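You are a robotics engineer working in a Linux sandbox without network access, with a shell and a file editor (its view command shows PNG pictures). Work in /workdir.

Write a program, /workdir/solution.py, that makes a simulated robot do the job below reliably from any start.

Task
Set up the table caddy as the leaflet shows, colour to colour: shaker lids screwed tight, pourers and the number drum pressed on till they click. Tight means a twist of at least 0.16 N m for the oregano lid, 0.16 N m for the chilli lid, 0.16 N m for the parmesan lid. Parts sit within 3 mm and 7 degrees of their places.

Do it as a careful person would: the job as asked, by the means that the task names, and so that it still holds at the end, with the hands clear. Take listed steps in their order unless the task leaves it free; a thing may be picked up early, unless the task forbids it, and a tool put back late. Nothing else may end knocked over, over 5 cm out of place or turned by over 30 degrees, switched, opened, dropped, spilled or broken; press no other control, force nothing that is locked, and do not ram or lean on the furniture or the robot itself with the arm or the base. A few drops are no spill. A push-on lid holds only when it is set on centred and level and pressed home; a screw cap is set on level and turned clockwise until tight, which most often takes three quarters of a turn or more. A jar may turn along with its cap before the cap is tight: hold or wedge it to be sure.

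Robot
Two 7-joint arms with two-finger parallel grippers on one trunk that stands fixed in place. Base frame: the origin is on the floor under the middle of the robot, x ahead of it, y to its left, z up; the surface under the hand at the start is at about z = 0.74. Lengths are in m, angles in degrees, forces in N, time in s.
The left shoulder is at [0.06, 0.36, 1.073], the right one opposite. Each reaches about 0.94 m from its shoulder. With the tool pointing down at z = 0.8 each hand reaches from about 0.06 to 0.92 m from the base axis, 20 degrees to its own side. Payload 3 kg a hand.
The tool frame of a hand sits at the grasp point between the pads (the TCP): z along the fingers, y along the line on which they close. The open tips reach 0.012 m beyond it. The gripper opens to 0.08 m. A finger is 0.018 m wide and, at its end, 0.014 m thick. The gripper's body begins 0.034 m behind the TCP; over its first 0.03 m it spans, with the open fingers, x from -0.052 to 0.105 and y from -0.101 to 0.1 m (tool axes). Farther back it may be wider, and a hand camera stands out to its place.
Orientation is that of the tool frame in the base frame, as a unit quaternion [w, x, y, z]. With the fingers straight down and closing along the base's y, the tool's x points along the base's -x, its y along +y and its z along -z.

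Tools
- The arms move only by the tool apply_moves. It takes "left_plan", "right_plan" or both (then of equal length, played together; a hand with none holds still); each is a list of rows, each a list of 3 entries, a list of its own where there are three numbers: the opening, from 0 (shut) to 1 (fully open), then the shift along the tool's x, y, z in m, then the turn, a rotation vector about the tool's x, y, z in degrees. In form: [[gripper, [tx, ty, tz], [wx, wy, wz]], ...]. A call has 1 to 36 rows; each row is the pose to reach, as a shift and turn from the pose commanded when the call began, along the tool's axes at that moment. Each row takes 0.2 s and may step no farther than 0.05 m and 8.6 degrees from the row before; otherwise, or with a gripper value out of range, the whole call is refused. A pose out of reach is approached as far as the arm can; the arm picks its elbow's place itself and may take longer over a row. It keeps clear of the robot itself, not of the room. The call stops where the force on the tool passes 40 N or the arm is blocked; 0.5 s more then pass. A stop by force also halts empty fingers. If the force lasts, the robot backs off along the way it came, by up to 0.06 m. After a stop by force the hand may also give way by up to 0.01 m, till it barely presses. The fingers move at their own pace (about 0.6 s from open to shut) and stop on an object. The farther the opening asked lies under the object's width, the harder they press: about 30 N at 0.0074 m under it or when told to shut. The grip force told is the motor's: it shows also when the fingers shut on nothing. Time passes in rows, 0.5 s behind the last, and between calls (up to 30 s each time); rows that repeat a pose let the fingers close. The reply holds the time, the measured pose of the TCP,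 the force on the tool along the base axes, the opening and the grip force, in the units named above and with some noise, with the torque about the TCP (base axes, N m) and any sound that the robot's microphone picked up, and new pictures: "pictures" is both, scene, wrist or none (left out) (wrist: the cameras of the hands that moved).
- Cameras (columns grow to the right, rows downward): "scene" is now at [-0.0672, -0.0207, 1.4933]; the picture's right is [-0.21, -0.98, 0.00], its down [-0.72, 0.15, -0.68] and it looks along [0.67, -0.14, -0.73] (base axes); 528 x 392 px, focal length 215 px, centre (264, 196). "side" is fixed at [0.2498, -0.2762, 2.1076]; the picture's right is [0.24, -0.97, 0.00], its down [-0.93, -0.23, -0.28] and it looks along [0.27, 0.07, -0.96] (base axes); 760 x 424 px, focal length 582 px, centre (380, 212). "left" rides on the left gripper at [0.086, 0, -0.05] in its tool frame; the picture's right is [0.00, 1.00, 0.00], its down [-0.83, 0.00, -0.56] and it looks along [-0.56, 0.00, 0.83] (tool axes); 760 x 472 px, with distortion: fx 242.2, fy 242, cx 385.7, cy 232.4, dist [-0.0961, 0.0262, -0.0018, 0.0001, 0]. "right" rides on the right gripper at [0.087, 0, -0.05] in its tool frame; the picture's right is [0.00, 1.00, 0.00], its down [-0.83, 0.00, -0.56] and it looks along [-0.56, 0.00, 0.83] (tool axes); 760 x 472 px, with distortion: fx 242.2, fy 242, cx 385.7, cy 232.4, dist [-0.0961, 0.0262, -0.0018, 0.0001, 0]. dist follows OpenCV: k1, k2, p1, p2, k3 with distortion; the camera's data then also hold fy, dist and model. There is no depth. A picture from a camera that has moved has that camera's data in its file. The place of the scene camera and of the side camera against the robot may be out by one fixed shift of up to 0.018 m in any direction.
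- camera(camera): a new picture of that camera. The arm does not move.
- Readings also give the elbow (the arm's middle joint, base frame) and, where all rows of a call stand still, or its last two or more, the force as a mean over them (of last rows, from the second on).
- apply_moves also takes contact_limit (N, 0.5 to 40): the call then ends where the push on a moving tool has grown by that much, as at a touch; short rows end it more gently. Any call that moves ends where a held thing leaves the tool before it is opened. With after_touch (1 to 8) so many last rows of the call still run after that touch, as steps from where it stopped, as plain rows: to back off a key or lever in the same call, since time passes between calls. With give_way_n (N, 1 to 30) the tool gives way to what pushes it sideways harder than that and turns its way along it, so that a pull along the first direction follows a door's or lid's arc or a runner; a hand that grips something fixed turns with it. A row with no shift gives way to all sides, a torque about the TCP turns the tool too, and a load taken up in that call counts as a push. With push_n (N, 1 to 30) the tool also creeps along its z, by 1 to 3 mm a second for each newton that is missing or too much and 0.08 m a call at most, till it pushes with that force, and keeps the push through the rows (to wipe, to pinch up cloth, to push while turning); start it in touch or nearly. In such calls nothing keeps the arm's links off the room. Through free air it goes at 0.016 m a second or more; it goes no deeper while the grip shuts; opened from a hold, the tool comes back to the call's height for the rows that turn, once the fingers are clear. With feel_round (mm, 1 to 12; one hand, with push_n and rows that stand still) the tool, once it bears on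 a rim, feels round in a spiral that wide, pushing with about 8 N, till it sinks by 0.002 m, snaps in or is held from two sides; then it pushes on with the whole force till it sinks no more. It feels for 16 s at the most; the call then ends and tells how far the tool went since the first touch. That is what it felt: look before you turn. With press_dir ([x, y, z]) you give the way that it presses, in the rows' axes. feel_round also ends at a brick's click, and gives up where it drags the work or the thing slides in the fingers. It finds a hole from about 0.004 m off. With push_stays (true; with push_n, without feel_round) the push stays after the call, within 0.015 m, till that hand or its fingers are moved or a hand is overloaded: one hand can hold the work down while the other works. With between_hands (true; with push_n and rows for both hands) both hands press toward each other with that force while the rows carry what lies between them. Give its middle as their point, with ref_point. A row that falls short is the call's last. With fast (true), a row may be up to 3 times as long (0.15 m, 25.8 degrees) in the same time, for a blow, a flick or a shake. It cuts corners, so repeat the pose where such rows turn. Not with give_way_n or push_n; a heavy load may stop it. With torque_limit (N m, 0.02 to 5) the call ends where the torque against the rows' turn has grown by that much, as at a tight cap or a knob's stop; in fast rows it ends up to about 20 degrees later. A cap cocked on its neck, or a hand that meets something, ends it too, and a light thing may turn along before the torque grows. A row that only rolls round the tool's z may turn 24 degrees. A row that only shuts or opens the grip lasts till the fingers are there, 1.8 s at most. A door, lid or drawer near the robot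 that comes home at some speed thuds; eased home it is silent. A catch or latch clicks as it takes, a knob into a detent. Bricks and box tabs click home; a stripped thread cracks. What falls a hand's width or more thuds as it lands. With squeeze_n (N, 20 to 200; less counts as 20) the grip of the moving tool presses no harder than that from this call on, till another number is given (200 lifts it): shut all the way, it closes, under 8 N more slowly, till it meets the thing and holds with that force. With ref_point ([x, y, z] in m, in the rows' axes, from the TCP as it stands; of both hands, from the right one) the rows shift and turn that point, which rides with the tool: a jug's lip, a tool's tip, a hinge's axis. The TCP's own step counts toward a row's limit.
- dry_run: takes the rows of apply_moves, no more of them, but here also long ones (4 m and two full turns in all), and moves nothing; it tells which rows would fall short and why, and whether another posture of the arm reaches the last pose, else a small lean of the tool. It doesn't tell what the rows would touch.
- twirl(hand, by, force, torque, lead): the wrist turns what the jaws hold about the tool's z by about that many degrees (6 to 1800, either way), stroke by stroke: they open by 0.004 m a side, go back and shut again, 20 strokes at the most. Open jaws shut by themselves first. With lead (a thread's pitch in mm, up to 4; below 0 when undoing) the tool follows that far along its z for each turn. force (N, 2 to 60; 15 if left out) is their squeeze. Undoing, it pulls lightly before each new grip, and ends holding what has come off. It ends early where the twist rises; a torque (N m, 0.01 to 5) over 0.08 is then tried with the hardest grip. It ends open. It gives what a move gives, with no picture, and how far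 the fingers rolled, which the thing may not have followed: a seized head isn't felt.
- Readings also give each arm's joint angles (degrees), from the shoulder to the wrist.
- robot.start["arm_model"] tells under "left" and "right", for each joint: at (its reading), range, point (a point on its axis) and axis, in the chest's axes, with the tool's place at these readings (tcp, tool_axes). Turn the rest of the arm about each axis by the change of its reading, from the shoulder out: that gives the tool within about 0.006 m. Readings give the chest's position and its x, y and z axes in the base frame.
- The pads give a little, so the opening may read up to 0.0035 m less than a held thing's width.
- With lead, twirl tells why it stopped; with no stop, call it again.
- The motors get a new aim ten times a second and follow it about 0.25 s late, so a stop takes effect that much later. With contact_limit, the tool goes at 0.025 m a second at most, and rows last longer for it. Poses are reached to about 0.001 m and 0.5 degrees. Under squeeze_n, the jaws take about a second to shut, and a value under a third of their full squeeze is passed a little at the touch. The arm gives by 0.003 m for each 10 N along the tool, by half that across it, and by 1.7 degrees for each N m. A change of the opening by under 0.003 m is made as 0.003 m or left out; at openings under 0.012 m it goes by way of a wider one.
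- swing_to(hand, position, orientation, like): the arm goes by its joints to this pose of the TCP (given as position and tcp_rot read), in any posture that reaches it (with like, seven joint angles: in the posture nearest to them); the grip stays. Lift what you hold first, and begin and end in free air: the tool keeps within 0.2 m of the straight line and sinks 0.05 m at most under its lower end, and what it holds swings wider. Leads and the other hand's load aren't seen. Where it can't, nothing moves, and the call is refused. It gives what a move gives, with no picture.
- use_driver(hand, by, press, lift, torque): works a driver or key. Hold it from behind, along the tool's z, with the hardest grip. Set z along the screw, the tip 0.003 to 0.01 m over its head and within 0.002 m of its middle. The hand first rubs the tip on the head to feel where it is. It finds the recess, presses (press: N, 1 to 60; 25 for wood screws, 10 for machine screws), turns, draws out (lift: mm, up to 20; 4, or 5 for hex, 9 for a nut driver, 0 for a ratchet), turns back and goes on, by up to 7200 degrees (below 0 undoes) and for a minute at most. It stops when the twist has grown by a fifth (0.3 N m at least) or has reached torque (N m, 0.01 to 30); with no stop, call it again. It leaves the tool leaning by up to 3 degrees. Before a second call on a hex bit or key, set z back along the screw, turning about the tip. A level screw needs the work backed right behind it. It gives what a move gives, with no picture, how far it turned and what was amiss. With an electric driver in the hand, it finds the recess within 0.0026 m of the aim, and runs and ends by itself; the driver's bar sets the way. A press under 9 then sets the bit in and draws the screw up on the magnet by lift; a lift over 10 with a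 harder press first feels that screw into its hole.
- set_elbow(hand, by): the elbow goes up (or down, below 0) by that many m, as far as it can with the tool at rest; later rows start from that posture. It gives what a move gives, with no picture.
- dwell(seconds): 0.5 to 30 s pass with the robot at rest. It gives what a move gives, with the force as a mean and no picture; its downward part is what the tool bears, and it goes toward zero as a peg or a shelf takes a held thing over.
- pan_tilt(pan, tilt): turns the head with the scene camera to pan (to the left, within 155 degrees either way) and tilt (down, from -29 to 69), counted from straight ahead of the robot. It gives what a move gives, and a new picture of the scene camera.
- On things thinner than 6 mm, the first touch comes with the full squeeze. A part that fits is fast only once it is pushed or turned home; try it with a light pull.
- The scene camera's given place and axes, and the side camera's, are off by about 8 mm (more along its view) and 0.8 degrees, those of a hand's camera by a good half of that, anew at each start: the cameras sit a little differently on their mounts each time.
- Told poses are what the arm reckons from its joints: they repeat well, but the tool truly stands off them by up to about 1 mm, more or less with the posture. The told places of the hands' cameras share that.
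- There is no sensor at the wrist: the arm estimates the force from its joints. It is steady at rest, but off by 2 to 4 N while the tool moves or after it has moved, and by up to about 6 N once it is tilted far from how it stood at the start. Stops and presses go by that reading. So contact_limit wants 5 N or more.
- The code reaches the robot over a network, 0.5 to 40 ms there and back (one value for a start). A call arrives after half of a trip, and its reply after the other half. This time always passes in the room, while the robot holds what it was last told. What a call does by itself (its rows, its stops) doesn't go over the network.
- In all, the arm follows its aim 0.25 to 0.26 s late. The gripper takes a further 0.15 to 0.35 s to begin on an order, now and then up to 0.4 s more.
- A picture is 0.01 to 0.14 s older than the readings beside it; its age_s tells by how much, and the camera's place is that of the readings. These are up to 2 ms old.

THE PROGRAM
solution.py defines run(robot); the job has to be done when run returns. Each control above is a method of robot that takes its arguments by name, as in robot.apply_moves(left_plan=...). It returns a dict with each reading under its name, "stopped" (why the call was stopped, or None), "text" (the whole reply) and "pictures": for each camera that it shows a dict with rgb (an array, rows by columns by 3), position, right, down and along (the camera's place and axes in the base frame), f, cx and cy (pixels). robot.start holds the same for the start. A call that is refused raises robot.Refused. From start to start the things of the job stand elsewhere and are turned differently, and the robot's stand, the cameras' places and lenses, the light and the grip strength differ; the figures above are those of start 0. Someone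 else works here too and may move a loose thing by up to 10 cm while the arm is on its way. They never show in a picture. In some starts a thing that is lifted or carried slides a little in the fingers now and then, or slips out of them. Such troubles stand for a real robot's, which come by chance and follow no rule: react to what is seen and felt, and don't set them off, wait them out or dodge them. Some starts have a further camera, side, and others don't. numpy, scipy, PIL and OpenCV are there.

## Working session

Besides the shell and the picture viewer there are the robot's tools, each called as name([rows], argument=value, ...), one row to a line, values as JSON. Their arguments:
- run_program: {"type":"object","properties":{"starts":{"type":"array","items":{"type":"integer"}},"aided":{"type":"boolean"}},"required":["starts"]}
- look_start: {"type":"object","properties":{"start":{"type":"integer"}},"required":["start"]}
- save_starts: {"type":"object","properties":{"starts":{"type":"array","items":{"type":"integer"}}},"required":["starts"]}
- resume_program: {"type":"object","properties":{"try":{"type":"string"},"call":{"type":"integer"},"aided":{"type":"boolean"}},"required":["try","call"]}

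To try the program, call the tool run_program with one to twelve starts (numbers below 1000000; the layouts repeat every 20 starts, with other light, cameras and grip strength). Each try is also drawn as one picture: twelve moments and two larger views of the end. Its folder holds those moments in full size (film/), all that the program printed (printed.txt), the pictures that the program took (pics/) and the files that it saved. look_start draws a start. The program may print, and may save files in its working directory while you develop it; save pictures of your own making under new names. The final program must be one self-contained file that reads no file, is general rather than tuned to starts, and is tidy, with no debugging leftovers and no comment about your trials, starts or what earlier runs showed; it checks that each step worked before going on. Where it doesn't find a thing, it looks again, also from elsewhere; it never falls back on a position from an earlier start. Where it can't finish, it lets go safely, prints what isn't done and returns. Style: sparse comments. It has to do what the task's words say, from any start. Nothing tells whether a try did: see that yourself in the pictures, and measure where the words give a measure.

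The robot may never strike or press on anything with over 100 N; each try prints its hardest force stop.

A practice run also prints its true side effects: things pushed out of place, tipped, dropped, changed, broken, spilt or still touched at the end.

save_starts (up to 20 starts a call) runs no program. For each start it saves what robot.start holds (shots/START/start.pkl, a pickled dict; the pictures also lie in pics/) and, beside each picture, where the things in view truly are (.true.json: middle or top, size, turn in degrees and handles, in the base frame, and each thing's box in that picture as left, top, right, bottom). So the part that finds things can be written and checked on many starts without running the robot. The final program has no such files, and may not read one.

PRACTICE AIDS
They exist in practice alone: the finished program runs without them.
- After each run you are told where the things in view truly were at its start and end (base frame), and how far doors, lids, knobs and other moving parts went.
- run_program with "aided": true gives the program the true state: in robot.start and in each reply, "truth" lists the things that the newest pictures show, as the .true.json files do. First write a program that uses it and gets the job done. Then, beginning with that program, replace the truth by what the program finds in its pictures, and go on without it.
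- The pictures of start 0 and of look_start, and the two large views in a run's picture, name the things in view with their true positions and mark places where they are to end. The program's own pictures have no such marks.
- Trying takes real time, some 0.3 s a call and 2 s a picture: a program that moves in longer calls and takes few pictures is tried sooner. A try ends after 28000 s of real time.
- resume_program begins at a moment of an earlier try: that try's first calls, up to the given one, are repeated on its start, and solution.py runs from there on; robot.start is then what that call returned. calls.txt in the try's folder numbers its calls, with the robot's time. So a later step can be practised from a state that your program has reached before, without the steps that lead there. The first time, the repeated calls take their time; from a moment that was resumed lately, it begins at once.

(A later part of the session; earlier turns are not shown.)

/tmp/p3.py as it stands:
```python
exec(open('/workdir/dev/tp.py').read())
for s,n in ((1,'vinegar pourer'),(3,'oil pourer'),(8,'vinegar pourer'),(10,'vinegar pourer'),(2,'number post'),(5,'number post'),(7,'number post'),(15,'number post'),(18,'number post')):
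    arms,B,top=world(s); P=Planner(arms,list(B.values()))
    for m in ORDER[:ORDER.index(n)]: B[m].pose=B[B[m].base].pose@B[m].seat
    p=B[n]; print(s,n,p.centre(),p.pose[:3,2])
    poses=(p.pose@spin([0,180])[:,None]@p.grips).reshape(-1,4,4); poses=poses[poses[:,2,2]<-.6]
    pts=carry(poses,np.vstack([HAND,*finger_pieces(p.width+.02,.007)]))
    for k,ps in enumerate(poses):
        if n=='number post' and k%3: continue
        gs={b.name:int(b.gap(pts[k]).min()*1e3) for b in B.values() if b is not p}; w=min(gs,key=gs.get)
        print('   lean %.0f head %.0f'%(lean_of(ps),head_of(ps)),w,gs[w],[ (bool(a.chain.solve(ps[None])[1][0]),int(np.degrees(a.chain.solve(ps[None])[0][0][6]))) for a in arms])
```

```bash
cd /workdir; cat src/p3.py | head -290
```

```text
# ---------------------------------------------------------------- arms

HOME = np.radians([20, -10, 0, 125, 0, 65, 20])
FULL_OPENING = 0.08
GIVE = 0.00048  # how far the arm yields to each newton of a push
Station = namedtuple("Station", "pose joints")


class Trouble(Exception):
    """A step didn't work."""


def angle_about(axes, start, end):
    across = (np.cross(start, end) * axes).sum(-1)
    return np.arctan2(across, (start * end).sum(-1) - (start * axes).sum(-1) * (end * axes).sum(-1))


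def line(start, end, step=0.045, turn=8):
    """Rows that lead straight from one pose to another."""
    change = steps_of(inverse(start) @ end)
    count = int(max(1, np.ceil(max(np.linalg.norm(change[:3]) / step, np.linalg.norm(change[3:]) / turn))))
    rows = np.arange(1, count + 1)[:, None] / count * change
    return list(start @ frame(rows[:, :3], rows[:, 3:]))


class Chain:
    """The kinematics of one arm, for many postures at once; joint angles are in radians."""

    def __init__(self, start, side):
        model, chest = start["arm_model"][side], np.array(start["chest position"])
        self.zero, self.limits = np.radians(model["at"]), np.radians(model["range"])
        self.limits[3, 0] = np.radians(30)  # the elbow is straight here
        self.points, self.axes = model["point"] + chest, unit(np.array(model["axis"]))
        self.cross = np.array([np.cross(np.eye(3), axis) for axis in self.axes])
        self.tcp = frame_along(model["tcp"] + chest, model["tool_axes"])

    def forward(self, joints):
        """The poses of the TCP, and a point on each joint's axis with its direction."""
        pose = np.tile(np.eye(4), (len(joints), 1, 1))
        points, axes = [], []
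        angles = (joints - self.zero).T[..., None, None]
        for point, axis, cross, angle in zip(self.points, self.axes, self.cross, angles):
            points.append(pose[:, :3, :3] @ point + pose[:, :3, 3])
            axes.append(pose[:, :3, :3] @ axis)
            turn = np.eye(3) + np.sin(angle) * cross + (1 - np.cos(angle)) * (cross @ cross)
            pose[:, :3, :3] = pose[:, :3, :3] @ turn
            pose[:, :3, 3] = points[-1] - pose[:, :3, :3] @ point
        return pose @ self.tcp, np.stack(points, 1), np.stack(axes, 1)

    def links(self, joints):
        """Centres of balls that cover the arm from the shoulder to the flange."""
        pose, points, _ = self.forward(joints)
        stops = [points[:, 1], points[:, 3], points[:, 5], points[:, 6], pose[:, :3, 3] - 0.18 * pose[:, :3, 2]]
        return np.concatenate([np.linspace(a, b, count + 1, axis=1)[:, 1:]
                               for a, b, count in zip(stops, stops[1:], (4, 7, 2, 1))], 1)

    def guess(self, poses):
        joints = np.tile(HOME, (len(poses), 1))
        now, points, axes = self.forward(joints)
        wrist = poses[:, :3, 3] - 0.2 * poses[:, :3, 2]
        joints[:, 0] += angle_about(axes[:, 0], now[:, :3, 3] - points[:, 0], wrist - points[:, 0])
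        now, _, axes = self.forward(joints)
        middle = self.limits[6].mean()
        roll = joints[:, 6] + angle_about(axes[:, 6], now[:, :3, 1], poses[:, :3, 1])
        joints[:, 6] = middle + (roll - middle + np.pi) % (2 * np.pi) - np.pi
        return joints

    def solve(self, poses, joints=None, rounds=20):
        """The postures nearest to the given ones that reach the poses, and whether they do."""
        low, high = self.limits[:, 0] + 0.05, self.limits[:, 1] - 0.05
        joints = np.clip(self.guess(poses) if joints is None else joints, low, high)
        for _ in range(rounds):
            now, points, axes = self.forward(joints)
            twist = np.cross(now[:, :3, :3], poses[:, :3, :3], axis=1).sum(2)
            error = np.hstack([poses[:, :3, 3] - now[:, :3, 3], 0.15 * twist])
            if abs(error).max(initial=0) < 1e-4:
                break
            slopes = np.concatenate([np.cross(axes, now[:, None, :3, 3] - points), 0.3 * axes], 2)
            for _ in range(2):
                normal = np.swapaxes(slopes, 1, 2) @ slopes + 2e-4 * np.eye(6)
                change = (slopes @ np.linalg.solve(normal, error[..., None]))[..., 0]
                slopes = slopes * ~((joints <= low) & (change < 0) | (joints >= high) & (change > 0))[..., None]
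            joints = np.clip(joints + change / np.maximum(1, abs(change).max(1, keepdims=True) / 0.4), low, high)
        return joints, (abs(error).max(1) < 5e-4) & ((now[:, :3, :3] * poses[:, :3, :3]).sum((1, 2)) > 2)

    def margins(self, joints):
        """How many degrees each joint is from its nearer limit."""
        return np.degrees(np.minimum(joints - self.limits[:, 0], self.limits[:, 1] - joints))

    def strain(self, joints):
        return 2 * (ramp(self.margins(joints), 30, 0) ** 2).sum(-1)


class Arm:
    """One arm, with the pose it was last sent to (aim) and the part it holds (load, at grasp in the tool frame)."""

    def __init__(self, robot, side):
        self.robot, self.side = robot, side
        self.sign = 1 if side == "left" else -1
        self.chain = Chain(robot.start, side)
        self.note(robot.start)
        self.aim, self.opening = self.pose, FULL_OPENING
        self.camera = Camera(robot.start["pictures"][side], self.pose)
        self.load = self.grasp = self.seen = self.origin = None
        rest = frame((0.3, 0.48 * self.sign, 1.12)) @ tool(0, 0)
        self.rest = Station(rest, self.chain.solve(rest[None])[0][0])

    @property
    def station(self):
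        return Station(self.pose, self.joints)

    def note(self, reply):
        w, x, y, z = reply[self.side + "_tcp_rot"]
        self.pose = frame(reply[self.side + "_position"], Rotation.from_quat([x, y, z, w]).as_rotvec(degrees=True))
        self.joints = np.radians(reply[self.side + "_joint angles"])
        self.width = reply[self.side + "_gripper_width"]
        self.force = np.array(reply.get(self.side + "_mean force", reply[self.side + "_contact_force"]))
        self.text, self.stopped = reply.get("text", ""), reply.get("stopped")
        self.clicked = any("heard" in row and ("snap" in row or "click" in row) for row in self.text.splitlines())

    def follow(self, poses, opening=None, **options):
        """Plays the poses as rows. Tells whether it got through them."""
        self.opening = self.opening if opening is None else min(opening, FULL_OPENING)
        for first in range(0, len(poses), 36):
            batch = poses[first:first + 36]
            steps = [steps_of(inverse(self.aim) @ pose).round(6).tolist() for pose in batch]
            rows = [[self.opening / FULL_OPENING, step[:3], step[3:]] for step in steps]
            self.note(self.robot.apply_moves(**{self.side + "_plan": rows}, **options))
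            if self.stopped or "out of reach" in self.text:
                self.aim = self.pose
                return False
            self.aim = batch[-1]
        return True

    def move(self, pose, opening=None, step=0.045, hold=1, **options):
        """Moves straight to a pose in free air."""
        if not self.follow(line(self.aim, pose, step) + [pose] * hold, opening, **options):
            raise Trouble(f"the {self.side} arm was held up: {self.stopped}")
        slack = steps_of(inverse(pose) @ self.pose)
        if hold and (np.linalg.norm(slack[:3]) > 0.0012 or np.linalg.norm(slack[3:]) > 0.4):
            self.aim = self.pose

    def rise(self, height, **options):
        self.move(up(height + max(0, self.pose[2, 3] - self.aim[2, 3])) @ self.aim, **options)

    def push(self, poses, force):
        """Plays the poses while pushing down, which leaves the aim under the hand."""
        if self.follow(poses, push_n=force, press_dir=(-self.aim[2, :3]).tolist()):
            self.aim = up(self.pose[2, 3] - GIVE * self.force[2] - self.aim[2, 3]) @ self.aim

    def rub(self, start, end, force):
        """Presses the fingertips on at start, takes them to end and lifts them off. Gives the pose they got to."""
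        above, near, end = up(0.012) @ start, up(0.003) @ start, up(0.003) @ end
        if not self.follow(line(self.aim, above, turn=24) + [above, above, near], fast=True):
            raise Trouble(f"the {self.side} hand can't get back to the start of its stroke")
        self.push([self.aim] * 6 + line(self.aim, end, 0.002) + [end], force)
        reached = self.pose
        self.follow(line(self.aim, reached, 0.004))  # slackens the arm, so that it can't spring sideways
        self.rise(0.014)
        return reached

    def set_fingers(self, opening):
        self.follow([self.aim], opening)

    def holds_load(self):
        return self.load is not None and self.width > 0.004

    def swing(self, station, splits=3):
        """Goes by the joints to a station; a swing that is refused is tried in halves."""
        x, y, z, w = Rotation.from_matrix(station.pose[:3, :3]).as_quat()
        try:
            self.note(self.robot.swing_to(hand=self.side, position=station.pose[:3, 3].tolist(),
                                          orientation=[w, x, y, z], like=np.degrees(station.joints).tolist()))
        except self.robot.Refused as refusal:
            if not splits:
                raise Trouble(f"the {self.side} arm can't go there: {refusal}") from None
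            joints = (self.joints + station.joints) / 2
            self.swing(Station(self.chain.forward(joints[None])[0][0], joints), splits - 1)
            self.swing(station, splits - 1)
            return
        self.aim = self.pose if self.stopped else station.pose
        if self.stopped:
            raise Trouble(f"the {self.side} arm was held up: {self.stopped}")

    def look(self):
        picture = self.robot.camera(camera=self.side)["pictures"][self.side]
        return View(self.camera, picture, self.pose[:3, 3], self.width)


# ---------------------------------------------------------------- planning

Plan = namedtuple("Plan", "cost arm start end width", defaults=[None])
PICK_PLAY, RELEASE_PLAY, TIP_OPENING = 0.014, 0.005, 0.029
IN_THE_WAY, RELAY_COST = 25, 4
MEETING = (0.46, 0, 1.04)  # where a part passes from hand to hand
FLOORS = (0.17, 0.2, 0.24, 0.14, 0.29, 0.11, 0.08, 0.05)  # heights to pass over the table at, the safest first


def hand_points(opening):
    return np.vstack([HAND, *finger_pieces(opening, 0.007)]).astype(np.float32)


def blocked_by(body):
    """The cost of a pose that this body is in the way of: only a loose part can be moved aside."""
    return IN_THE_WAY if body and body.loose else np.inf


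def least_cost(holds):
    return min(costs.min() for costs, _, _ in holds.values())


class Planner:
    """Chooses grips, postures and routes that keep clear of the known bodies."""

    def __init__(self, arms, bodies):
        self.arms, self.bodies = arms, bodies
        self.mishaps = []

    def note_mishap(self):
        """Makes later plans shy of the hands' present poses."""
        self.mishaps += [(arm, arm.pose) for arm in self.arms]

    def gaps(self, points, skip=(), far=0.03):
        """For each body that comes within far of them, its distance to each set of points."""
        points = points.astype(np.float32)
        low, high = points.min((0, 1)) - far, points.max((0, 1)) + far
        gaps = {}
        for body in self.bodies.values():
            if body.pose is not None and body not in skip:
                corners = carry(body.pose, body.corners)
                least, most = corners.min(0), corners.max(0)
                if (least < high).all() and (most > low).all():
                    near = points[..., 2] < most[2] + far
                    for k in (0, 1):
                        near &= abs(points[..., k] - (least[k] + most[k]) / 2) < (most[k] - least[k]) / 2 + far
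                    gap = np.full(near.shape, far, np.float32)
                    gap[near] = body.gap(points[near])
                    gaps[body] = gap.min(1)
        return gaps

    def least_gap(self, points, skip=(), far=0.03):
        return np.min([np.full(len(points), far), *self.gaps(points, skip, far).values()], 0)

    def crowding(self, poses, opening, part):
        """A cost that grows as the hand nears things other than the part; endless where it hits a fixed one."""
        points = carry(poses.astype(np.float32), hand_points(opening))
        hand, fingers = points[:, :len(HAND)], points[:, len(HAND):]
        base = self.bodies.get(part.base) if part and part.base != "table caddy" else None
        gaps, finger_gaps = self.gaps(hand, [part]), self.gaps(fingers, [part, base])
        headroom = hand[..., 2].min(1) - TABLE
        grounded = (headroom < 0.003) | (fingers[..., 2].min(1) < TABLE)
        costs = np.where(grounded, np.inf, 4 * ramp(headroom, 0.012, 0) ** 3)
        for body in {**gaps, **finger_gaps}:
            gap = np.minimum(gaps.get(body, 1), 1.5 * finger_gaps.get(body, 1) + 0.002)
            costs += np.where(gap > 0.002 + 0.002 * body.loose, 5 * ramp(gap, 0.02, 0) ** 3, blocked_by(body))
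        return costs

    def in_the_way(self, arm, station, opening, part):
        """The loose parts that the hand or the arm would hit at a station."""
        hand = self.gaps(carry(station.pose[None], hand_points(opening)), [part])
        links = self.arm_gaps(arm, station.joints[None], part)
        return [body for body, gap in (*hand.items(), *links.items()) if body and body.loose and gap[0] < 0.001]

    def arm_gaps(self, arm, joints, part):
        """The room that the arm's links leave to each thing, and under None to the table and the other arm."""
        links = arm.chain.links(joints)
        other = next(one for one in self.arms if one is not arm)
        theirs = np.vstack([other.chain.links(other.rest.joints[None])[0], carry(other.rest.pose, HAND[::25])])
        apart = np.linalg.norm(links[:, :, None] - theirs, axis=-1).min((1, 2)) - 0.17
        gaps = {body: gap - 0.06 for body, gap in self.gaps(links, [part], 0.12).items()}
        gaps[None] = np.min([links[..., 2].min(1) - TABLE - 0.07, 0.72 - abs(links[..., 1]).max(1), apart], 0)
        return gaps

    def postures(self, arm, poses, costs, part=None):
        """Adds the cost of reaching each pose from above to its cost, and gives the postures."""
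        costs, joints = costs.copy(), np.zeros((len(poses), 7))
        for unlucky, pose in self.mishaps:
            if unlucky is arm:
                costs += 5 * ramp(np.linalg.norm((poses - pose) * (1, 1, 1, 6), axis=(1, 2)), 0.9, 0.3)
        wrists = poses[:, :3, 3] - 0.2 * poses[:, :3, 2]
        open_ = np.isfinite(costs) & (np.linalg.norm(wrists - arm.chain.points[1], axis=1) < 0.83)
        costs[~open_] = np.inf
        if open_.any():
            joints[open_], reached = arm.chain.solve(poses[open_])
            raised, lifted = arm.chain.solve(up(0.1) @ poses[open_], joints[open_], 8)
            both = np.vstack([joints[open_], raised])
            tight = np.max([np.where(gap > 0.001, 3 * ramp(gap, 0.04, 0) ** 2, blocked_by(body))
                            for body, gap in self.arm_gaps(arm, both, part).items()], 0)
```

```bash
cd /workdir; sed -n 290,530p src/p3.py
```

```text
                            for body, gap in self.arm_gaps(arm, both, part).items()], 0)
            effort = arm.chain.strain(both).reshape(2, -1).max(0) + tight.reshape(2, -1).max(0)
            costs[open_] += np.where(reached & lifted, effort, np.inf)
        return costs, joints

    def holds(self, part, pose, play):
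        """All ways to have a hand on the part at this pose: for each arm, arrays by grip and by turn of the part."""
        turns = spin(np.arange(0, 360, 360 / (part.turns or 36)))
        poses = np.array([pose @ turns @ grip.pose for grip in part.grips])
        flat, widths = poses.reshape(-1, 4, 4), np.repeat([grip.width for grip in part.grips], len(turns))
        level = (abs(flat[:, 2, 1]) < 0.08) & (flat[:, 2, 2] < 0.1)
        costs = np.full(len(flat), np.inf)
        for width in set(widths[level]):
            chosen = level & (widths == width)
            costs[chosen] = self.crowding(flat[chosen], width + play, part)
        result = {}
        for arm in self.arms:
            cost, joints = self.postures(arm, flat, costs, part)
            result[arm] = cost.reshape(poses.shape[:2]), poses, joints.reshape(*poses.shape[:2], 7)
        return result

    def pair(self, part, starts, ends):
        """The plans that take the part from one set of holds to another with one grip, best first."""
        plans = []
        for arm, (k, grip) in product(self.arms, enumerate(part.grips)):
            cost_a, poses_a, joints_a, cost_b, poses_b, joints_b = (item[k] for item in starts[arm] + ends[arm])
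            approach = np.linalg.norm(joints_a - arm.joints, axis=1)
            travel = np.linalg.norm(joints_a[:, None] - joints_b, axis=2) + 0.3 * approach[:, None]
            total = grip.cost + cost_a[:, None] + cost_b + 0.3 * travel
            i, j = np.unravel_index(total.argmin(), total.shape)
            if np.isfinite(total[i, j]):
                start, end = Station(poses_a[i], joints_a[i]), Station(poses_b[j], joints_b[j])
                plans.append(Plan(total[i, j], arm, start, end, grip.width))
        return sorted(plans, key=lambda plan: plan.cost)

    def free_poses(self, part, table, tilt, shun=None):
        """Resting poses at roomy spots of the table, the handiest first."""
        lying = tilt % 180 > 0
        spots = plane(TABLE + 0.008, (0.55, 0), (0.22, 0.5))[::4, ::4].reshape(-1, 3)
        spots = spots[[inside(table, spot) > 0.03 + lying * part.height / 2 for spot in spots]]
        room = self.least_gap(spots[:, None], [part], 0.13) - (part.height * 0.6 if lying else part.radius)
        costs = np.linalg.norm(spots - part.centre(), axis=1) + np.hypot(spots[:, 0] - 0.52, spots[:, 1] / 2) - 6 * room
        costs[room < 0.025] = np.inf
        if shun is not None:
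            costs[np.linalg.norm(spots[:, None, :2] - shun[:, :2], axis=2).min(1) < 0.15] = np.inf
        for _ in range(4):
            spot = spots[costs.argmin()]
            if np.isfinite(costs.min()):
                for heading in np.arange(0, 360, 45) if lying or part.turns else [0]:
                    yield frame(spot * (1, 1, 0), (0, 0, heading)) @ part.stance(tilt)
            costs[np.linalg.norm(spots - spot, axis=1) < 0.15] = np.inf

    def routable(self, part, plans):
        """The first plan along which the part can be reached and carried."""
        for plan in plans[:12]:
            if (self.route(plan.arm, plan.arm.station, plan.start)
                    and self.route(plan.arm, plan.start, plan.end, part, inverse(plan.start.pose) @ part.pose)):
                return plan
        return None

    def transfer(self, part, goal, table):
        """The next move of a part, and whether it ends at the goal or at a spot where it is to be gripped anew."""
        starts, ends = self.holds(part, part.pose, PICK_PLAY), self.holds(part, goal, RELEASE_PLAY)
        direct = self.routable(part, self.pair(part, starts, ends))
        floor = least_cost(starts) + least_cost(ends) + RELAY_COST
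        if np.isfinite(floor) and (not direct or not part.relayed and direct.cost > floor + 2):
            relays = []
            for tilt in {0, round(tilt_of(part.pose))}:
                for pose in self.free_poses(part, table, tilt):
                    middles = self.holds(part, pose, PICK_PLAY)
                    first, second = self.pair(part, starts, middles), self.pair(part, middles, ends)
                    if second:
                        relays += [plan._replace(cost=plan.cost + second[0].cost + RELAY_COST) for plan in first[:2]]
            relay = self.routable(part, sorted(relays, key=lambda plan: plan.cost))
            if relay and (not direct or relay.cost < direct.cost):
                return relay, False
        if direct:
            return direct, True
        if part.skewed or tilt_of(part.pose) < 45:
            raise Trouble("no way to take it to its place")
        part.allow_skewed()
        return self.transfer(part, goal, table)

    def aside(self, part, table, shun):
        """A move that takes a part away from the points to be shunned."""
        starts = self.holds(part, part.pose, PICK_PLAY)
        plans = [plan for pose in self.free_poses(part, table, round(tilt_of(part.pose)), shun)
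                 for plan in self.pair(part, starts, self.holds(part, pose, PICK_PLAY))[:2]]
        plan = self.routable(part, sorted(plans, key=lambda plan: plan.cost))
        if not plan or plan.cost > IN_THE_WAY:
            raise Trouble(f"the {part.name} is in the way")
        return plan

    def hand_over(self, giver, taker, table):
        """How the part passes end for end to the taker, who sets it down.

        Gives the stations of both hands as they meet, the taker's station at the table and the part's pose there.
        """
        part, held = giver.load, inverse(giver.grasp)
        upright = next(k for k, grip in enumerate(part.grips) if tilt_of(grip.pose) > 179)
        heading = np.degrees(np.arctan2(-held[0, 1], held[1, 1]))
        places = frame(MEETING, (-90 * giver.sign, 0, 0)) @ spin(np.tile(np.arange(0, 360, 15), 2))
        flipped = places @ up(part.height) @ pitch(180) @ spin(np.repeat((90, -90), len(places) // 2))
        poses = places @ spin(-heading) @ held, flipped @ part.grips[upright].pose
        costs, joints = zip(*(self.postures(arm, hands, self.crowding(hands, FULL_OPENING, part), part)
                              for arm, hands in zip((giver, taker), poses)))
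        best = sum(costs).argmin()
        for pose in self.free_poses(part, table, 0) if np.isfinite(sum(costs)[best]) else []:
            cost, hands, postures = (item[upright] for item in self.holds(part, pose, PICK_PLAY)[taker])
            k = (cost + 0.3 * np.linalg.norm(postures - joints[1][best], axis=1)).argmin()
            if cost[k] < IN_THE_WAY:
                return *(Station(a[best], b[best]) for a, b in zip(poses, joints)), Station(hands[k], postures[k]), pose
        raise Trouble("no way to turn it over")

    def stroke(self, lid):
        """The best clockwise stroke with both fingertips on top of the lid, as a plan, and its angle."""
        best, angle = Plan(np.inf, None, None, None), 0
        headings = np.arange(0, -360, -5)
        for lean in (-40, -30, -20, -10, 0, 10, 20, 30, 38):
            poses = up(lid.height + tip_depth(lean)) @ frame(lid.pose[:3, 3]) @ tool(headings, lean)
            crowding = self.crowding(up(-0.004) @ poses, TIP_OPENING, lid)
            for arm in self.arms:
                costs, joints = self.postures(arm, poses, crowding)
                costs[arm.chain.margins(joints)[:, 6] < 12] = np.inf
                jumps = abs(np.roll(joints, -1, 0) - joints).max(1) > 0.35
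                for first, count in product(np.flatnonzero(costs < IN_THE_WAY), range(2, 21)):
                    span = (first + np.arange(count + 1)) % len(headings)
                    cost = costs[span].max() + 80 / count + 0.5 * np.linalg.norm(joints[first] - arm.joints)
                    if cost < best.cost and not jumps[span[:-1]].any():
                        best, angle = Plan(cost, arm, *(Station(poses[k], joints[k]) for k in span[[0, -1]])), 5 * count
        return best, angle

    def rehearse(self, pose):
        """Sets the caddy up in thought at this pose, giving the scene before each step and the part of that step."""
        parts = make_parts()
        bodies = {body.name: body for body in (Caddy(parts), self.bodies["leaflet"], *parts.values())}
        bodies["table caddy"].pose = pose
        for part in map(bodies.get, ORDER):
            yield Planner(self.arms, bodies), part
            part.pose, part.placed = bodies[part.base].pose @ part.seat, True

    def shortest_stroke(self, pose):
        """The angle of the shortest stroke that a lid would allow with the caddy at this pose."""
        return min(trial.stroke(part)[1] for trial, part in list(self.rehearse(pose)) if part.kind == "lid")

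    def hemmed_in(self, pose):
        """The loose parts that the filled caddy at this pose would keep the hands from."""
        hemmed = []
        for trial, double in self.rehearse(pose):
            part = self.bodies[double.name]
            if part.pose is not None and least_cost(trial.holds(double, part.pose, PICK_PLAY)) > 10:
                if np.isfinite(least_cost(self.holds(part, part.pose, PICK_PLAY))):
                    hemmed.append(part)
        return hemmed

    def caddy_move(self):
        """A short pull at the caddy's rim that makes room for turning the lids; None if it would gain little."""
        caddy = self.bodies["table caddy"]
        now = self.shortest_stroke(caddy.pose)
        if now >= 35:
            return None
        grips = frame(RIM) @ tool(*np.array(list(product((0, 180), (-20, 0, 20)))).T)
        plans = []
        for turn in (0, -12, 12, -24, 24):
            goal = frame((-0.044, 0, 0)) @ caddy.pose @ spin(turn)
            gain = min(self.shortest_stroke(goal), 45) - now
            ends = [pose @ grips for pose in (caddy.pose, goal)]
            for arm in self.arms if gain > 5 else []:
                (cost_a, joints_a), (cost_b, joints_b) = (
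                    self.postures(arm, poses, self.crowding(poses, RIM_WIDTH + PICK_PLAY, caddy)) for poses in ends)
                costs = cost_a + cost_b + 2 * abs(joints_a - joints_b).max(1) + abs(turn) / 8 - gain
                plans += [Plan(costs[k], arm, Station(ends[0][k], joints_a[k]), Station(ends[1][k], joints_b[k]))
                          for k in np.flatnonzero(np.isfinite(costs))]
        return min(plans, key=lambda plan: plan.cost, default=None)

    def outline_of(self, arm, load, grasp):
        """Points on the hand and on what it holds, in the tool frame."""
        points = [HAND[::3], *finger_pieces(max(arm.width, load.width if load else 0), 0.012)]
        return np.vstack(points + [carry(grasp, load.skin)] if load else points)

    def passable(self, arm, start, end, load, grasp, slack):
        """Whether the swing from one posture to another keeps clear and keeps the load as upright as it is."""
        joints = np.linspace(start, end, 1 + int(np.ceil(abs(end - start).max() / 0.06)))
        poses = arm.chain.forward(joints)[0]
        path = poses[:, :3, 3]
        if np.linalg.norm(path - np.linspace(path[0], path[-1], len(path)), axis=1).max() > 0.17:
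            return False
        if path[:, 2].min() < min(path[0, 2], path[-1, 2]) - 0.04:
            return False
        if load:
            tilts = tilt_of(poses @ grasp)
            if tilts.max() > max(tilts[0], tilts[-1]) + 15:
                return False
        points = carry(poses, self.outline_of(arm, load, grasp))
        gap = min(self.least_gap(points, [load]).min(), points[..., 2].min() - TABLE)
        return gap > slack and all(room.min() >= min(room[0], 0) for room in self.arm_gaps(arm, joints, load).values())

    def bridge(self, arm, start, end, load, grasp, slack, splits):
        """Stations for the swings from one station to another, or None."""
        if self.passable(arm, start.joints, end.joints, load, grasp, slack):
            return [end]
        if not splits:
            return None
        joints = (start.joints + end.joints)[None] / 2
        pose = arm.chain.forward(joints)[0][0]
        if load and max(tilt_of(start.pose @ grasp), tilt_of(end.pose @ grasp)) < 30:
            axis = (pose @ grasp)[:3, 2]
            pose[:3, :3] = Rotation.align_vectors([(0, 0, 1)], [axis])[0].as_matrix() @ pose[:3, :3]
        pose[:3, 3] = (start.pose[:3, 3] + end.pose[:3, 3]) / 2 + (-0.03, 0, 0.03)
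        joints, reached = arm.chain.solve(pose[None], joints)
        middle = Station(pose, joints[0])
        first = reached[0] and self.bridge(arm, start, middle, load, grasp, slack, splits - 1)
        second = first and self.bridge(arm, middle, end, load, grasp, slack, splits - 1)
        return second and first + second or None

    def route(self, arm, start, end, load=None, grasp=None, above=0.06):
        """A lift straight up from start, then the stations up to one at least so far above end; or None."""
        ends = np.array([start.pose, end.pose])
        lowest = carry(ends, self.outline_of(arm, load, grasp))[..., 2].min(1) - TABLE
        for slack, splits, floor in product((0.02, 0.007), range(3), FLOORS):
            lifts = np.maximum(floor - lowest, (0, above))
            poses = up(lifts) @ ends
            joints, reached = arm.chain.solve(poses, np.array([start.joints, end.joints]))
            if reached.all() and all(self.passable(arm, one, one, load, grasp, slack) for one in joints):
                stations = self.bridge(arm, *map(Station, poses, joints), load, grasp, slack, splits)
                if stations:
                    return lifts[0], stations
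        return None

    def detour(self, arm, end, above):
        """A route for an empty hand by way of an easy posture; or None."""
        spots = (0.5, 0.2 * arm.sign, 1.1), (*arm.pose[:2, 3], 1.05), (0.4, 0, 1.1)
        poses = (frame(spots)[:, None] @ tool(np.arange(0, 360, 45), 0)).reshape(-1, 4, 4)
        joints, reached = arm.chain.solve(poses)
        for k in np.argsort(np.maximum(abs(joints - arm.joints), abs(joints - end.joints)).max(1)):
            via = Station(poses[k], joints[k])
            second = reached[k] and self.route(arm, via, end, above=above)
            first = second and second[0] < 0.003 and self.route(arm, arm.station, via, above=0)
            if first:
                return first[0], first[1] + second[1]
        return None
```

```bash
cd /workdir; ls; ls -d runs/034* 2>/dev/null | head; ls -d */034* | head -20; cat dev/lg.py; cat dev/x_load.py; cat dev/build.py
```

```text
cal
dev
exp1.py
lib0.py
pics
runs
shots
solution.py
src
src_bak_020
src_bak_024
src_bak_026
src_bak_028
src_bak_030
src_shove
start0
v
runs/034_start134
runs/034_start135
runs/034_start136
runs/034_start137
runs/034_start138
runs/034_start139
runs/034_start140
runs/034_start141
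runs/034_start142
runs/034_start143
runs/034_start134
runs/034_start135
runs/034_start136
runs/034_start137
runs/034_start138
runs/034_start139
runs/034_start140
runs/034_start141
runs/034_start142
runs/034_start143
runs/034_start144
runs/034_start145
import os; os.environ['OPENBLAS_NUM_THREADS']='1'
import sys,pickle,time,json,glob
exec(''.join(open(f'/workdir/src/p{i}.py').read() for i in (1,2,3,4)))
np.set_printoptions(precision=3,suppress=True,linewidth=220)
from PIL import Image
import functools
@functools.lru_cache(4)
def L(run): return pickle.load(open(f'/workdir/runs/{run}/log.pkl','rb'))
def qpose(r,h):
    q=r[h+'_tcp_rot']; return frame(r[h+'_position'],Rotation.from_quat([*q[1:],q[0]]).as_rotvec(degrees=True))
def lean_of(p): return np.degrees(np.arctan2(-p[2,0],-p[2,2]))
def head_of(p): return np.degrees(np.arctan2(-p[0,1],p[1,1]))
def calls(run,a,b,names=()):
    for n,name,kw,r in L(run)['log']:
        if a<=n<=b:
            h=kw.get('hand') or kw.get('camera') or ('left' if 'left_plan' in kw else 'right')
            s=f'{n} {name} {h} '
            if name=='apply_moves':
                rows=kw[h+'_plan']; s+=f"{len(rows)} rows last {rows[-1][0]:.2f} {np.array(rows[-1][1])} {np.array(rows[-1][2]).round(1)} { {k:v for k,v in kw.items() if 'plan' not in k and k!='press_dir'} }"
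            if h+'_position' in r:
                p=qpose(r,h); s+=f" -> {p[:3,3]} lean {lean_of(p):.0f} head {head_of(p):.0f} w {r[h+'_gripper_width']} F {r[h+'_contact_force']} q {np.array(r[h+'_joint angles']).round()} {str(r.get('stopped') or '')[:40]}"
            for t in r.get('truth',[]):
                if any(x in t['name'] for x in names): s+=f"\n        {t['name']} {t['centre']} yaw {t['yaw']} tilt {t['tilt']}"
            print(s)
def rebuild(run,n):
    """The view of call n and the scene as it was believed to be then."""
    looks=L(run)['looks']; i=next(i for i,x in enumerate(looks) if x['n']==n); k=looks[i]
    f=sorted((x for x in glob.glob(f'/workdir/runs/{run}/pics/*.png') if '/000_' not in x),key=lambda x:int(x.split('/')[-1].split('_')[0]))[i-len(looks)]; assert k['side'] in f
    pic=json.load(open(f[:-3]+'json')); pic['rgb']=np.array(Image.open(f).convert('RGB'))
    cam=Camera(pic,k['hand']); cam.mount=k['mount'].copy(); cam.balance=k['balance']
    if cam.balance is not None:
        cube=np.stack(np.meshgrid(*[np.arange(64)*4+1.5]*3,indexing='ij'),-1).reshape(-1,3); cam.palette=(255*classify(cube,cam.balance)).astype(np.uint8)
    v=View(cam,pic,k['hand'][:3,3],k['opening']); v.hand=k['hand'].copy()
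    sc=Scene(); sc.table=k['table']
    for name,b in sc.bodies.items():
        b.pose=k['poses'].get(name); b.placed=name in k['placed']
    if k['load']: sc.bodies[k['load']].pose=v.hand@k['grasp']
    return v,sc,k
def draw(view,bodies,mask=True,zoom=1,box=None,edges=0):
    im=view.rgb.copy()
    if mask: im[view.clear==0]//=2
    x0,y0,x1,y1=box or (0,0,760,472)
    im=cv2.resize(im[y0:y1,x0:x1],None,fx=zoom,fy=zoom,interpolation=cv2.INTER_CUBIC)
    def dot(u,c):
        if abs(u).max()<2000: cv2.circle(im,(int(round((u[0]-x0+.5)*zoom-.5)),int(round((u[1]-y0+.5)*zoom-.5))),int(zoom>2),c,-1)
    for b in bodies:
        if b.pose is None: continue
        for piece in b.outline(carry(inverse(b.pose),view.pose[:3,3])[0]):
            for u in view.project(carry(b.pose,piece[1])): dot(u,(0,255,255))
        if edges:
            for u in trace(b,b.pose,view,edges)[1]: dot(u,(255,0,0))
    return im
def sheet(ims,name='/workdir/v/a.png',cols=2):
    ims=list(ims)
    while len(ims)%cols: ims.append(np.zeros_like(ims[0]))
    cv2.imwrite(name,np.vstack([np.hstack(ims[i:i+cols]) for i in range(0,len(ims),cols)])[...,::-1])
if len(sys.argv)>3 and sys.argv[0].endswith('lg.py'): calls(sys.argv[1],int(sys.argv[2]),int(sys.argv[3]),sys.argv[4:])
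def survey_views(run):
    looks=[k for k in L(run)['looks'] if k['phase']=='']; cams={}; views=[]
    later=L(run)['looks'][len(looks):]
    for k in looks:
        v,sc,_=rebuild(run,k['n']); h=k['side']
        if h not in cams:
            last=[x for x in L(run)['looks'] if x['side']==h][-1]; cam=cams[h]=v.camera; cam.mount=last['mount'].copy(); cam.balance=last['balance']
            cube=np.stack(np.meshgrid(*[np.arange(64)*4+1.5]*3,indexing='ij'),-1).reshape(-1,3); cam.palette=(255*classify(cube,cam.balance)).astype(np.uint8)
        v.camera=cams[h]; views.append(v)
    sc=Scene(); k=later[0]; sc.table=k['table']; sc.caddy.pose=k['poses']['table caddy']; sc.leaflet.pose=k['poses']['leaflet']
    return views,sc,looks[-1]['truth']
def state(run,n):
    class U(pickle.Unpickler):
        def persistent_load(s,k): return globals()[k]
    return U(open(f'/workdir/runs/{run}/state_{n}.pkl','rb')).load()
import glob,re,collections,numpy as np,pickle
rows=[]
for f in sorted(glob.glob('/workdir/runs/0[23]*/dev.txt')):
    run=f.split('/')[-2]
    if run[:3]<'026': continue
    cur=None; seen=None; by={}
    for l in open(f):
        m=re.search(r'  pick (.*) (left|right) cost',l)
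        if m: cur=m[1]
        m=re.search(r'seen (\d\.\d+)/(\d+)',l)
        if m: seen=(float(m[1]),int(m[2]))
        m=re.match(r'\[(\d+) .*load (\d\.\d+)/(\d+) \[.*\] \[(.*)\] tilt ([\d.]+)/(\d+)',l)
        if m:
            e=np.linalg.norm(np.array(m[4].split(),float))
            k=int(m[1]); old=by.get(k)
            if not old or float(m[2])>old[3]: by[k]=(run,k,cur,float(m[2]),seen[0],e,abs(float(m[5])-float(m[6])))
    rows+=by.values()
pickle.dump(rows,open('/tmp/load.pkl','wb'))
kinds=collections.defaultdict(list)
for r in rows: kinds[r[2].split()[-1]].append(r)
for k,v in kinds.items():
    ok=[r for r in v if r[5]<5 and (r[6]<6 or r[6]>170)]
    print(k,len(ok),'seen',np.percentile([r[4] for r in ok],[0,5,50]).round(2),'ratio',np.percentile([r[3]/max(r[4],.01) for r in ok],[0,1,5,25,50]).round(2))
for r in rows:
    if not(r[5]<5 and (r[6]<6 or r[6]>170)): print(r[0],r[1],r[2],r[3],r[4],round(r[5],1),round(r[6]))
import sys
src=''.join(open(f'/workdir/src/p{i}.py').read() for i in (1,2,3,4))
if len(sys.argv)>1 and sys.argv[1]=='final': open('/workdir/solution.py','w').write(src)
else:
    resume=sys.argv[2] if len(sys.argv)>2 and sys.argv[2]!='-' else None
    extra=sys.argv[3] if len(sys.argv)>3 else ''
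    open('/workdir/solution.py','w').write(src+open('/workdir/dev/harness.py').read()+f'\nRESUME = {resume!r}\n'+extra+'\n')
```

```bash
cd /workdir; python3 dev/lg.py 034_start135 126 146 napkin | cut -c1-260; grep -n "" runs/034_start135/dev.txt | sed -n '1,200p' | grep -n -i -E "napkin|load" | tail -20 | cut -c1-220; cat dev/harness.py | head -150
```

```text
126 apply_moves right 1 rows last 0.55 [-0.  0.  0.] [ 0.  0. -0.] {} -> [ 0.691 -0.483  0.925] lean -30 head 32 w 0.0442 F [-1.4, -0.3, -0.8] q [ -4.  40.  -2.  80. -16.  85. -33.] 
        napkin bundle [0.712, -0.471, 0.782] yaw 32.0 tilt 0
127 apply_moves right 3 rows last 0.55 [-0.041 -0.     0.068] [ 0.1  0.  -0.2] {} -> [ 0.691 -0.482  0.845] lean -30 head 32 w 0.0442 F [-1.7, -1.2, -1.8] q [ -4.  47.  -2.  80. -17.  78. -31.] 
        napkin bundle [0.712, -0.471, 0.782] yaw 32.0 tilt 0
128 camera right 
        napkin bundle [0.712, -0.471, 0.782] yaw 32.0 tilt 0
129 apply_moves right 8 rows last 0.55 [-0.015  0.     0.026] [-0.  0.  0.] {'contact_limit': 12} -> [ 0.692 -0.482  0.814] lean -30 head 32 w 0.0442 F [-1.9, -1.7, 1.4] q [ -4.  50.  -2.  80. -17.  75. -30.] 
        napkin bundle [0.712, -0.471, 0.782] yaw 32.0 tilt 0
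130 apply_moves right 1 rows last 0.00 [-0. -0.  0.] [ 0.  0. -0.] {} -> [ 0.692 -0.482  0.815] lean -30 head 32 w 0.0281 F [-2.1, -1.6, 1.2] q [ -4.  50.  -2.  80. -17.  75. -30.] 
        napkin bundle [0.712, -0.47, 0.783] yaw 32.0 tilt 0
131 apply_moves right 2 rows last 0.00 [-0. -0.  0.] [ 0.  0. -0.] {} -> [ 0.692 -0.482  0.815] lean -30 head 32 w 0.0281 F [-2.2, -1.6, 1.2] q [ -4.  50.  -2.  80. -17.  75. -30.] 
        napkin bundle [0.712, -0.47, 0.783] yaw 32.0 tilt 0
132 camera right 
        napkin bundle [0.712, -0.47, 0.783] yaw 32.0 tilt 0
133 apply_moves right 5 rows last 0.00 [ 0.1   -0.    -0.173] [ 0.  0. -0.] {} -> [ 0.691 -0.482  1.015] lean -30 head 32 w 0.0283 F [-2.8, 0.3, -1.4] q [ -4.  36.  -2.  74. -16.  95. -36.] 
        napkin bundle [0.689, -0.483, 0.95] yaw 32.0 tilt 38
134 swing_to right  -> [ 0.645 -0.072  1.015] lean -30 head 102 w 0.0271 F [0.1, -0.2, -0.1] q [ 36.  28.  -3.  89. -28.  77. -59.] 
        napkin bundle [0.647, -0.076, 0.95] yaw 102.0 tilt 39
135 camera right 
        napkin bundle [0.647, -0.076, 0.95] yaw 102.0 tilt 39
136 apply_moves right 5 rows last 0.00 [-0.082  0.     0.14 ] [-0.  -0.2  0.1] {} -> [ 0.649 -0.069  0.872] lean -30 head 102 w 0.0276 F [-3.0, -1.9, 6.4] q [ 35.  39.  -3.  93. -30.  63. -52.] stopped in row 5 (right hand): the force
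        napkin bundle [0.648, -0.069, 0.812] yaw 102.0 tilt 37
137 apply_moves right 4 rows last 0.00 [ 0.072 -0.003 -0.124] [0. 0. 0.] {} -> [ 0.649 -0.068  1.014] lean -30 head 102 w 0.0274 F [0.1, 0.8, -0.2] q [ 35.  28.  -2.  88. -28.  76. -58.] 
        napkin bundle [0.65, -0.069, 0.951] yaw 101.0 tilt 37
138 swing_to right  -> [ 0.703 -0.427  1.014] lean -29 head 42 w 0.0 F [1.3, -1.9, -0.6] q [  2.  35.  -2.  75. -18.  92. -39.] stopped (right hand): the held thing lef
        napkin bundle [0.68, -0.472, 0.783] yaw 50.0 tilt 0
139 apply_moves right 1 rows last 0.55 [-0.  0.  0.] [-0. -0.  0.] {} -> [ 0.704 -0.42   1.014] lean -29 head 42 w 0.0439 F [-0.5, 0.9, -0.5] q [  2.  35.  -2.  76. -18.  92. -39.] 
        napkin bundle [0.68, -0.472, 0.782] yaw 50.0 tilt 0
58:58:[121 165s]  pick napkin bundle right cost 5.3 lean -30>-30 head 32>102
59:59:[125 170s]    confirm napkin bundle True 0.67/0.67 moved 2 [-0.3  1.7  0.5] tilt 0.0/0
60:60:[128 172s]    confirm napkin bundle True 0.76/0.76 moved 0 [-0.5  1.9  0.5] tilt 0.0/0
63:63:[135 181s]    load 0.01/112 [-0.3 -0.  -0.1  0.  -0.1 -0. ] [-6.2 26.7 32.7] tilt 0.4/39
64:64:[135 181s]    load 0.26/117 [3.8 0.  2.9 0.  1.3 0. ] [-6.2 26.7 32.7] tilt 0.4/39
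67:67:[136 182s] PRINT napkin bundle: the right arm was held up: stopped in row 5 (right hand): the force on the tool passed its limit at 40 N (the readings are from after the stop); the commanded pose is now the measure
72:72:[139 187s] PRINT napkin bundle: no clear route
75:75:[139 187s] PRINT napkin bundle: no clear route
78:78:[139 187s] PRINT napkin bundle: no clear route
81:81:[139 187s] PRINT napkin bundle: no clear route
84:84:[139 187s] PRINT napkin bundle: no clear route
87:87:[139 187s] PRINT napkin bundle: no clear route
90:90:[139 187s] PRINT napkin bundle: no clear route
93:93:[139 187s] PRINT napkin bundle: no clear route
96:96:[139 187s] PRINT napkin bundle: no clear route
99:99:[139 187s] PRINT napkin bundle: no clear route
102:102:[139 187s] PRINT napkin bundle: no clear route
105:105:[139 187s] PRINT napkin bundle: no clear route
108:108:[139 187s] PRINT napkin bundle: no clear route
109:109:[139 187s] PRINT napkin bundle: things keep turning up elsewhere


# ================= dev harness =================
import pickle, time, traceback, os
np.set_printoptions(precision=1, suppress=True, linewidth=220)
H = dict(log=[], looks=[], truth={}, n=0, t=0, job=None, phase='')


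def say(*a):
    with open('dev.txt', 'a') as f: print(f"[{H['n']} {H['t']:.0f}s]", *a, file=f)


_print = print
def print(*a, **k):
    if 'file' not in k:
        say('PRINT', *a)
        import sys
        e = sys.exc_info()[1]
        if e is not None and not isinstance(e, Trouble): say('TRACEBACK', traceback.format_exc())
    _print(*a, **k)


class Rec:
    def __init__(s, robot):
        s.__dict__.update(robot=robot, start=robot.start, Refused=robot.Refused)
        for t in robot.start.get('truth', []): H['truth'][t['name']] = t

    def __getattr__(s, n):
        if n.startswith('__'): raise AttributeError(n)
        def f(**kw):
            H['n'] += 1
            try: r = getattr(s.robot, n)(**kw)
            except s.Refused as e:
                say('REFUSED', n, e); H['n'] -= 1; raise
            H['t'] = r.get('time_s', H['t'])
            for t in r.get('truth', []): H['truth'][t['name']] = dict(t, n=H['n'])
            H['log'].append((H['n'], n, kw, {k: v for k, v in r.items() if k != 'pictures'}))
            if n != 'camera':
                extra = [l for l in r['text'].split('\n') if not l.startswith(('left_', 'right_', 'chest', 'head', 'time_s', 'left joints', 'right joints', 'pictures')) and 'changed by as much' not in l]
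                extra = [l for l in extra if 'stops so far' not in l]
                if extra: say('   >', n, ' | '.join(extra)[:260])
            return r
        return f


def terr(body, pose=None):
    t = H['truth'].get(body.name)
    pose = body.pose if pose is None else pose
    if not t or pose is None: return '?'
    d = (carry(pose, np.array([[0, 0, body.height / 2]]))[0] - t['centre']) * 1e3
    return f"{d} tilt {tilt_of(pose):.1f}/{t['tilt']}" + ('' if H['n'] - t.get('n', 0) < 2 else ' (old)')


def wrap(cls, name, before=None, after=None):
    old = getattr(cls, name)
    def new(self, *a, **k):
        if before: before(self, *a, **k)
        r = old(self, *a, **k)
        if after: after(self, r, *a, **k)
        return r
    setattr(cls, name, new)


def snap(arm, view):
    sc = H['job'].scene
    H['looks'].append(dict(n=H['n'], side=arm.side, hand=view.hand.copy(), opening=view.opening, mount=arm.camera.mount.copy(), phase=H['phase'],
        balance=arm.camera.balance, poses={k: None if b.pose is None else b.pose.copy() for k, b in sc.bodies.items()}, load=arm.load and arm.load.name, grasp=arm.grasp,
        placed=[k for k, b in sc.bodies.items() if b.placed], truth=dict(H['truth']), table=sc.table))


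def phase(label):
    def f(self, *a, **k): H['phase'] = label
    return f


def lean_of(p): return np.degrees(np.arctan2(-p[2, 0], -p[2, 2]))
def head_of(p): return np.degrees(np.arctan2(-p[0, 1], p[1, 1]))


def checkpoint(job, part):
    say('=====', part.name)
    keep = [(a.robot, a.camera.palette) for a in job.arms]; robot = job.robot; job.robot = None
    over = {k: job.__dict__.pop(k) for k in ('survey', 'make_room', 'install') if k in job.__dict__}
    for a in job.arms: a.robot = a.camera.palette = None
    try:
        import io
        class P(pickle.Pickler):
            def persistent_id(s, o): return o.__name__ if isinstance(o, type) and globals().get(o.__name__) is o and o.__module__ == Job.__module__ else None
        with open(f"state_{H['n']}.pkl", 'wb') as f: P(f).dump(job)
    except Exception as e: say('no checkpoint', e)
    for a, k in zip(job.arms, keep): a.robot, a.camera.palette = k
    job.robot = robot; job.__dict__.update(over)


def restore(path, robot):
    class U(pickle.Unpickler):
        def persistent_load(s, n): return globals()[n]
    job = U(open(path, 'rb')).load()
    cube = np.stack(np.meshgrid(*[np.arange(64) * 4 + 1.5] * 3, indexing="ij"), -1).reshape(-1, 3)
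    for a in job.arms:
        a.robot = robot; a.camera.palette = (255 * classify(cube, a.camera.balance)).astype(np.uint8)
    fresh = make_parts()
    for k, p in job.scene.parts.items():
        keep = {x: getattr(p, x) for x in ('pose', 'placed', 'relayed', 'tight', 'faint', 'progress', 'dropped') if hasattr(p, x)}
        p.__dict__.update(fresh[k].__dict__); p.__dict__.update(keep)
    return job


def after_lower(job, h, arm, target, *a, **k):
    p = arm.load; T = H['truth']; s = ''
    if p and p.name in T and p.base in T:
        b = T[p.base]; g = carry(frame(b['centre'], (0, 0, b['yaw'])), p.seat[None, :3, 3])[0]
        d = (np.array(T[p.name]['centre']) - g) * 1e3; y = target[:3, 1]
        s = f"true off x {d @ np.cross((0, 0, 1), y):.1f} y {d @ y:.1f} z {T[p.name]['centre'][2]} tilt {T[p.name]['tilt']}"
    say(f'  lower h={h * 1e3:.1f}', 'stop' if arm.stopped else 'free', 'dev', (arm.pose - target)[:2, 3] * 1e3, 'F', arm.force, s)


def instrument():
    wrap(Arm, 'look', after=lambda arm, v: snap(arm, v))
    wrap(Job, 'install', before=checkpoint)
    wrap(Job, 'survey', after=lambda j, r: say('survey', '; '.join(f"{''.join(w[:2] for w in k.split())} {terr(b).split(' tilt')[0]}" for k, b in j.scene.bodies.items())))
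    wrap(Job, 'hunt', before=lambda j, p, *a: (say('HUNT', p.name), phase('hunt')(j)), after=lambda j, r, p, *a: say(' hunted', terr(p)))
    wrap(Scene, 'shows', before=phase('review'), after=lambda s, r, p, v: r or say(' UNSEEN', p.name, len(v)))
    wrap(Job, 'pick', before=lambda j, p, pl: (phase('pick ' + p.name)(j), say(f' pick {p.name} {pl.arm.side} cost {pl.cost:.1f} lean {lean_of(pl.start.pose):.0f}>{lean_of(pl.end.pose):.0f} head {head_of(pl.start.pose):.0f}>{head_of(pl.end.pose):.0f}')))
    wrap(Job, 'take_over', before=lambda j, a, p, g: (phase('closed ' + p.name)(j), say(f'  closed w={a.width}', terr(p))), after=lambda j, r, a, p, g: say('  grasp', terr(p, a.pose @ a.grasp), f'seen {a.seen.share:.2f}/{a.seen.traced}', steps_of(a.seen.pose @ inverse(a.grasp)) * ([1e3] * 3 + [1] * 3)))
    wrap(Job, 'seat', before=lambda j, pl: phase('seat ' + pl.arm.load.name)(j))
    wrap(Job, 'set_down', before=lambda j, arm, *a: (phase('down ' + arm.load.name)(j), say('  set down')))
    wrap(Job, 'screw', before=lambda j, p: phase('screw ' + p.name)(j), after=lambda j, r, p: say('  screwed', H['truth'].get(p.name, {}).get('centre')))
    wrap(Scene, 'load_in_view', after=lambda s, f, a, v, g, r: a.seen is not None and H['phase'][:6] != 'closed' and say(f'   load {f.share:.2f}/{f.traced}', steps_of(f.pose @ inverse(a.seen.pose)) * ([1e3] * 3 + [1] * 3), terr(a.load, v.hand @ a.grasp)))
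    wrap(Scene, 'measure', after=lambda s, f, b, v, *a, **k: H['phase'][:4] in ('seat', 'scre') and all(b is not x.load for x in H['job'].arms) and say(f'   {b.kind} {f.share:.2f}/{f.traced} moved', (f.pose - b.pose)[:3, 3] * 1e3, terr(b, f.pose)))
    wrap(Job, 'lower', after=after_lower)
    wrap(Job, 'press_home', after=lambda j, r, a, *x: a.load.kind in ('pourer', 'drum') and say('  press', r, a.force, H['truth'].get(a.load.name, {}).get('centre'), 'est', terr(a.load, a.pose @ a.grasp)))
    wrap(Arm, 'follow', after=lambda a, r, *x, **k: 'push_n' in k and H['phase'][:4] == 'scre' and say('   stroke z', a.pose[2, 3], a.force, [(t['centre'], t['yaw']) for t in (H['truth'].get(H['phase'][6:]), H['truth'].get(H['phase'][6:-3] + 'shaker')) if t]))
    wrap(Job, 'straighten', before=lambda j, p: phase('scre2 ' + p.name)(j), after=lambda j, r, p: say('  upright', [(t['centre'], t['tilt']) for t in (H['truth'].get(p.name), H['truth'].get(p.base)) if t], 'caddy', terr(j.scene.caddy)))
    wrap(Job, 'turn_over', before=lambda j, a: (say('TURN OVER'), phase('turn')(j)), after=lambda j, r, a: say(' turned over'))
    wrap(Planner, 'detour', after=lambda p, r, *a: say('DETOUR', bool(r)))
    wrap(Job, 'recover', before=lambda j, b: (say('RECOVER'), phase('recover')(j)))
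    wrap(Job, 'make_room', before=phase('room'))
    wrap(Job, 'draw_caddy', after=lambda j, r, *a: say('drawn', terr(j.scene.caddy), H['truth'].get('table caddy')))
    wrap(Job, 'clear_away', before=lambda j, p, *a: say(' aside', p.name))
    oldsettle, oldconfirm = Matcher.settle, Scene.confirm
    def confirm(s, part, views, *a):
        rec = []; before = part.pose
        Matcher.settle = lambda m, p: (rec.append(oldsettle(m, p)), rec[-1])[1]
        try: ok = oldconfirm(s, part, views, *a)
        finally: Matcher.settle = oldsettle
        d = np.linalg.norm((part.pose - before)[:3, 3])
        if not a or not ok or d > .005: say('   confirm', part.name, ok, f'{rec[0][0]:.2f}/{max(r[0] for r in rec):.2f}' if rec else 'unseen', f'moved {d * 1e3:.0f}', terr(part))
        return ok
    Scene.confirm = confirm
```

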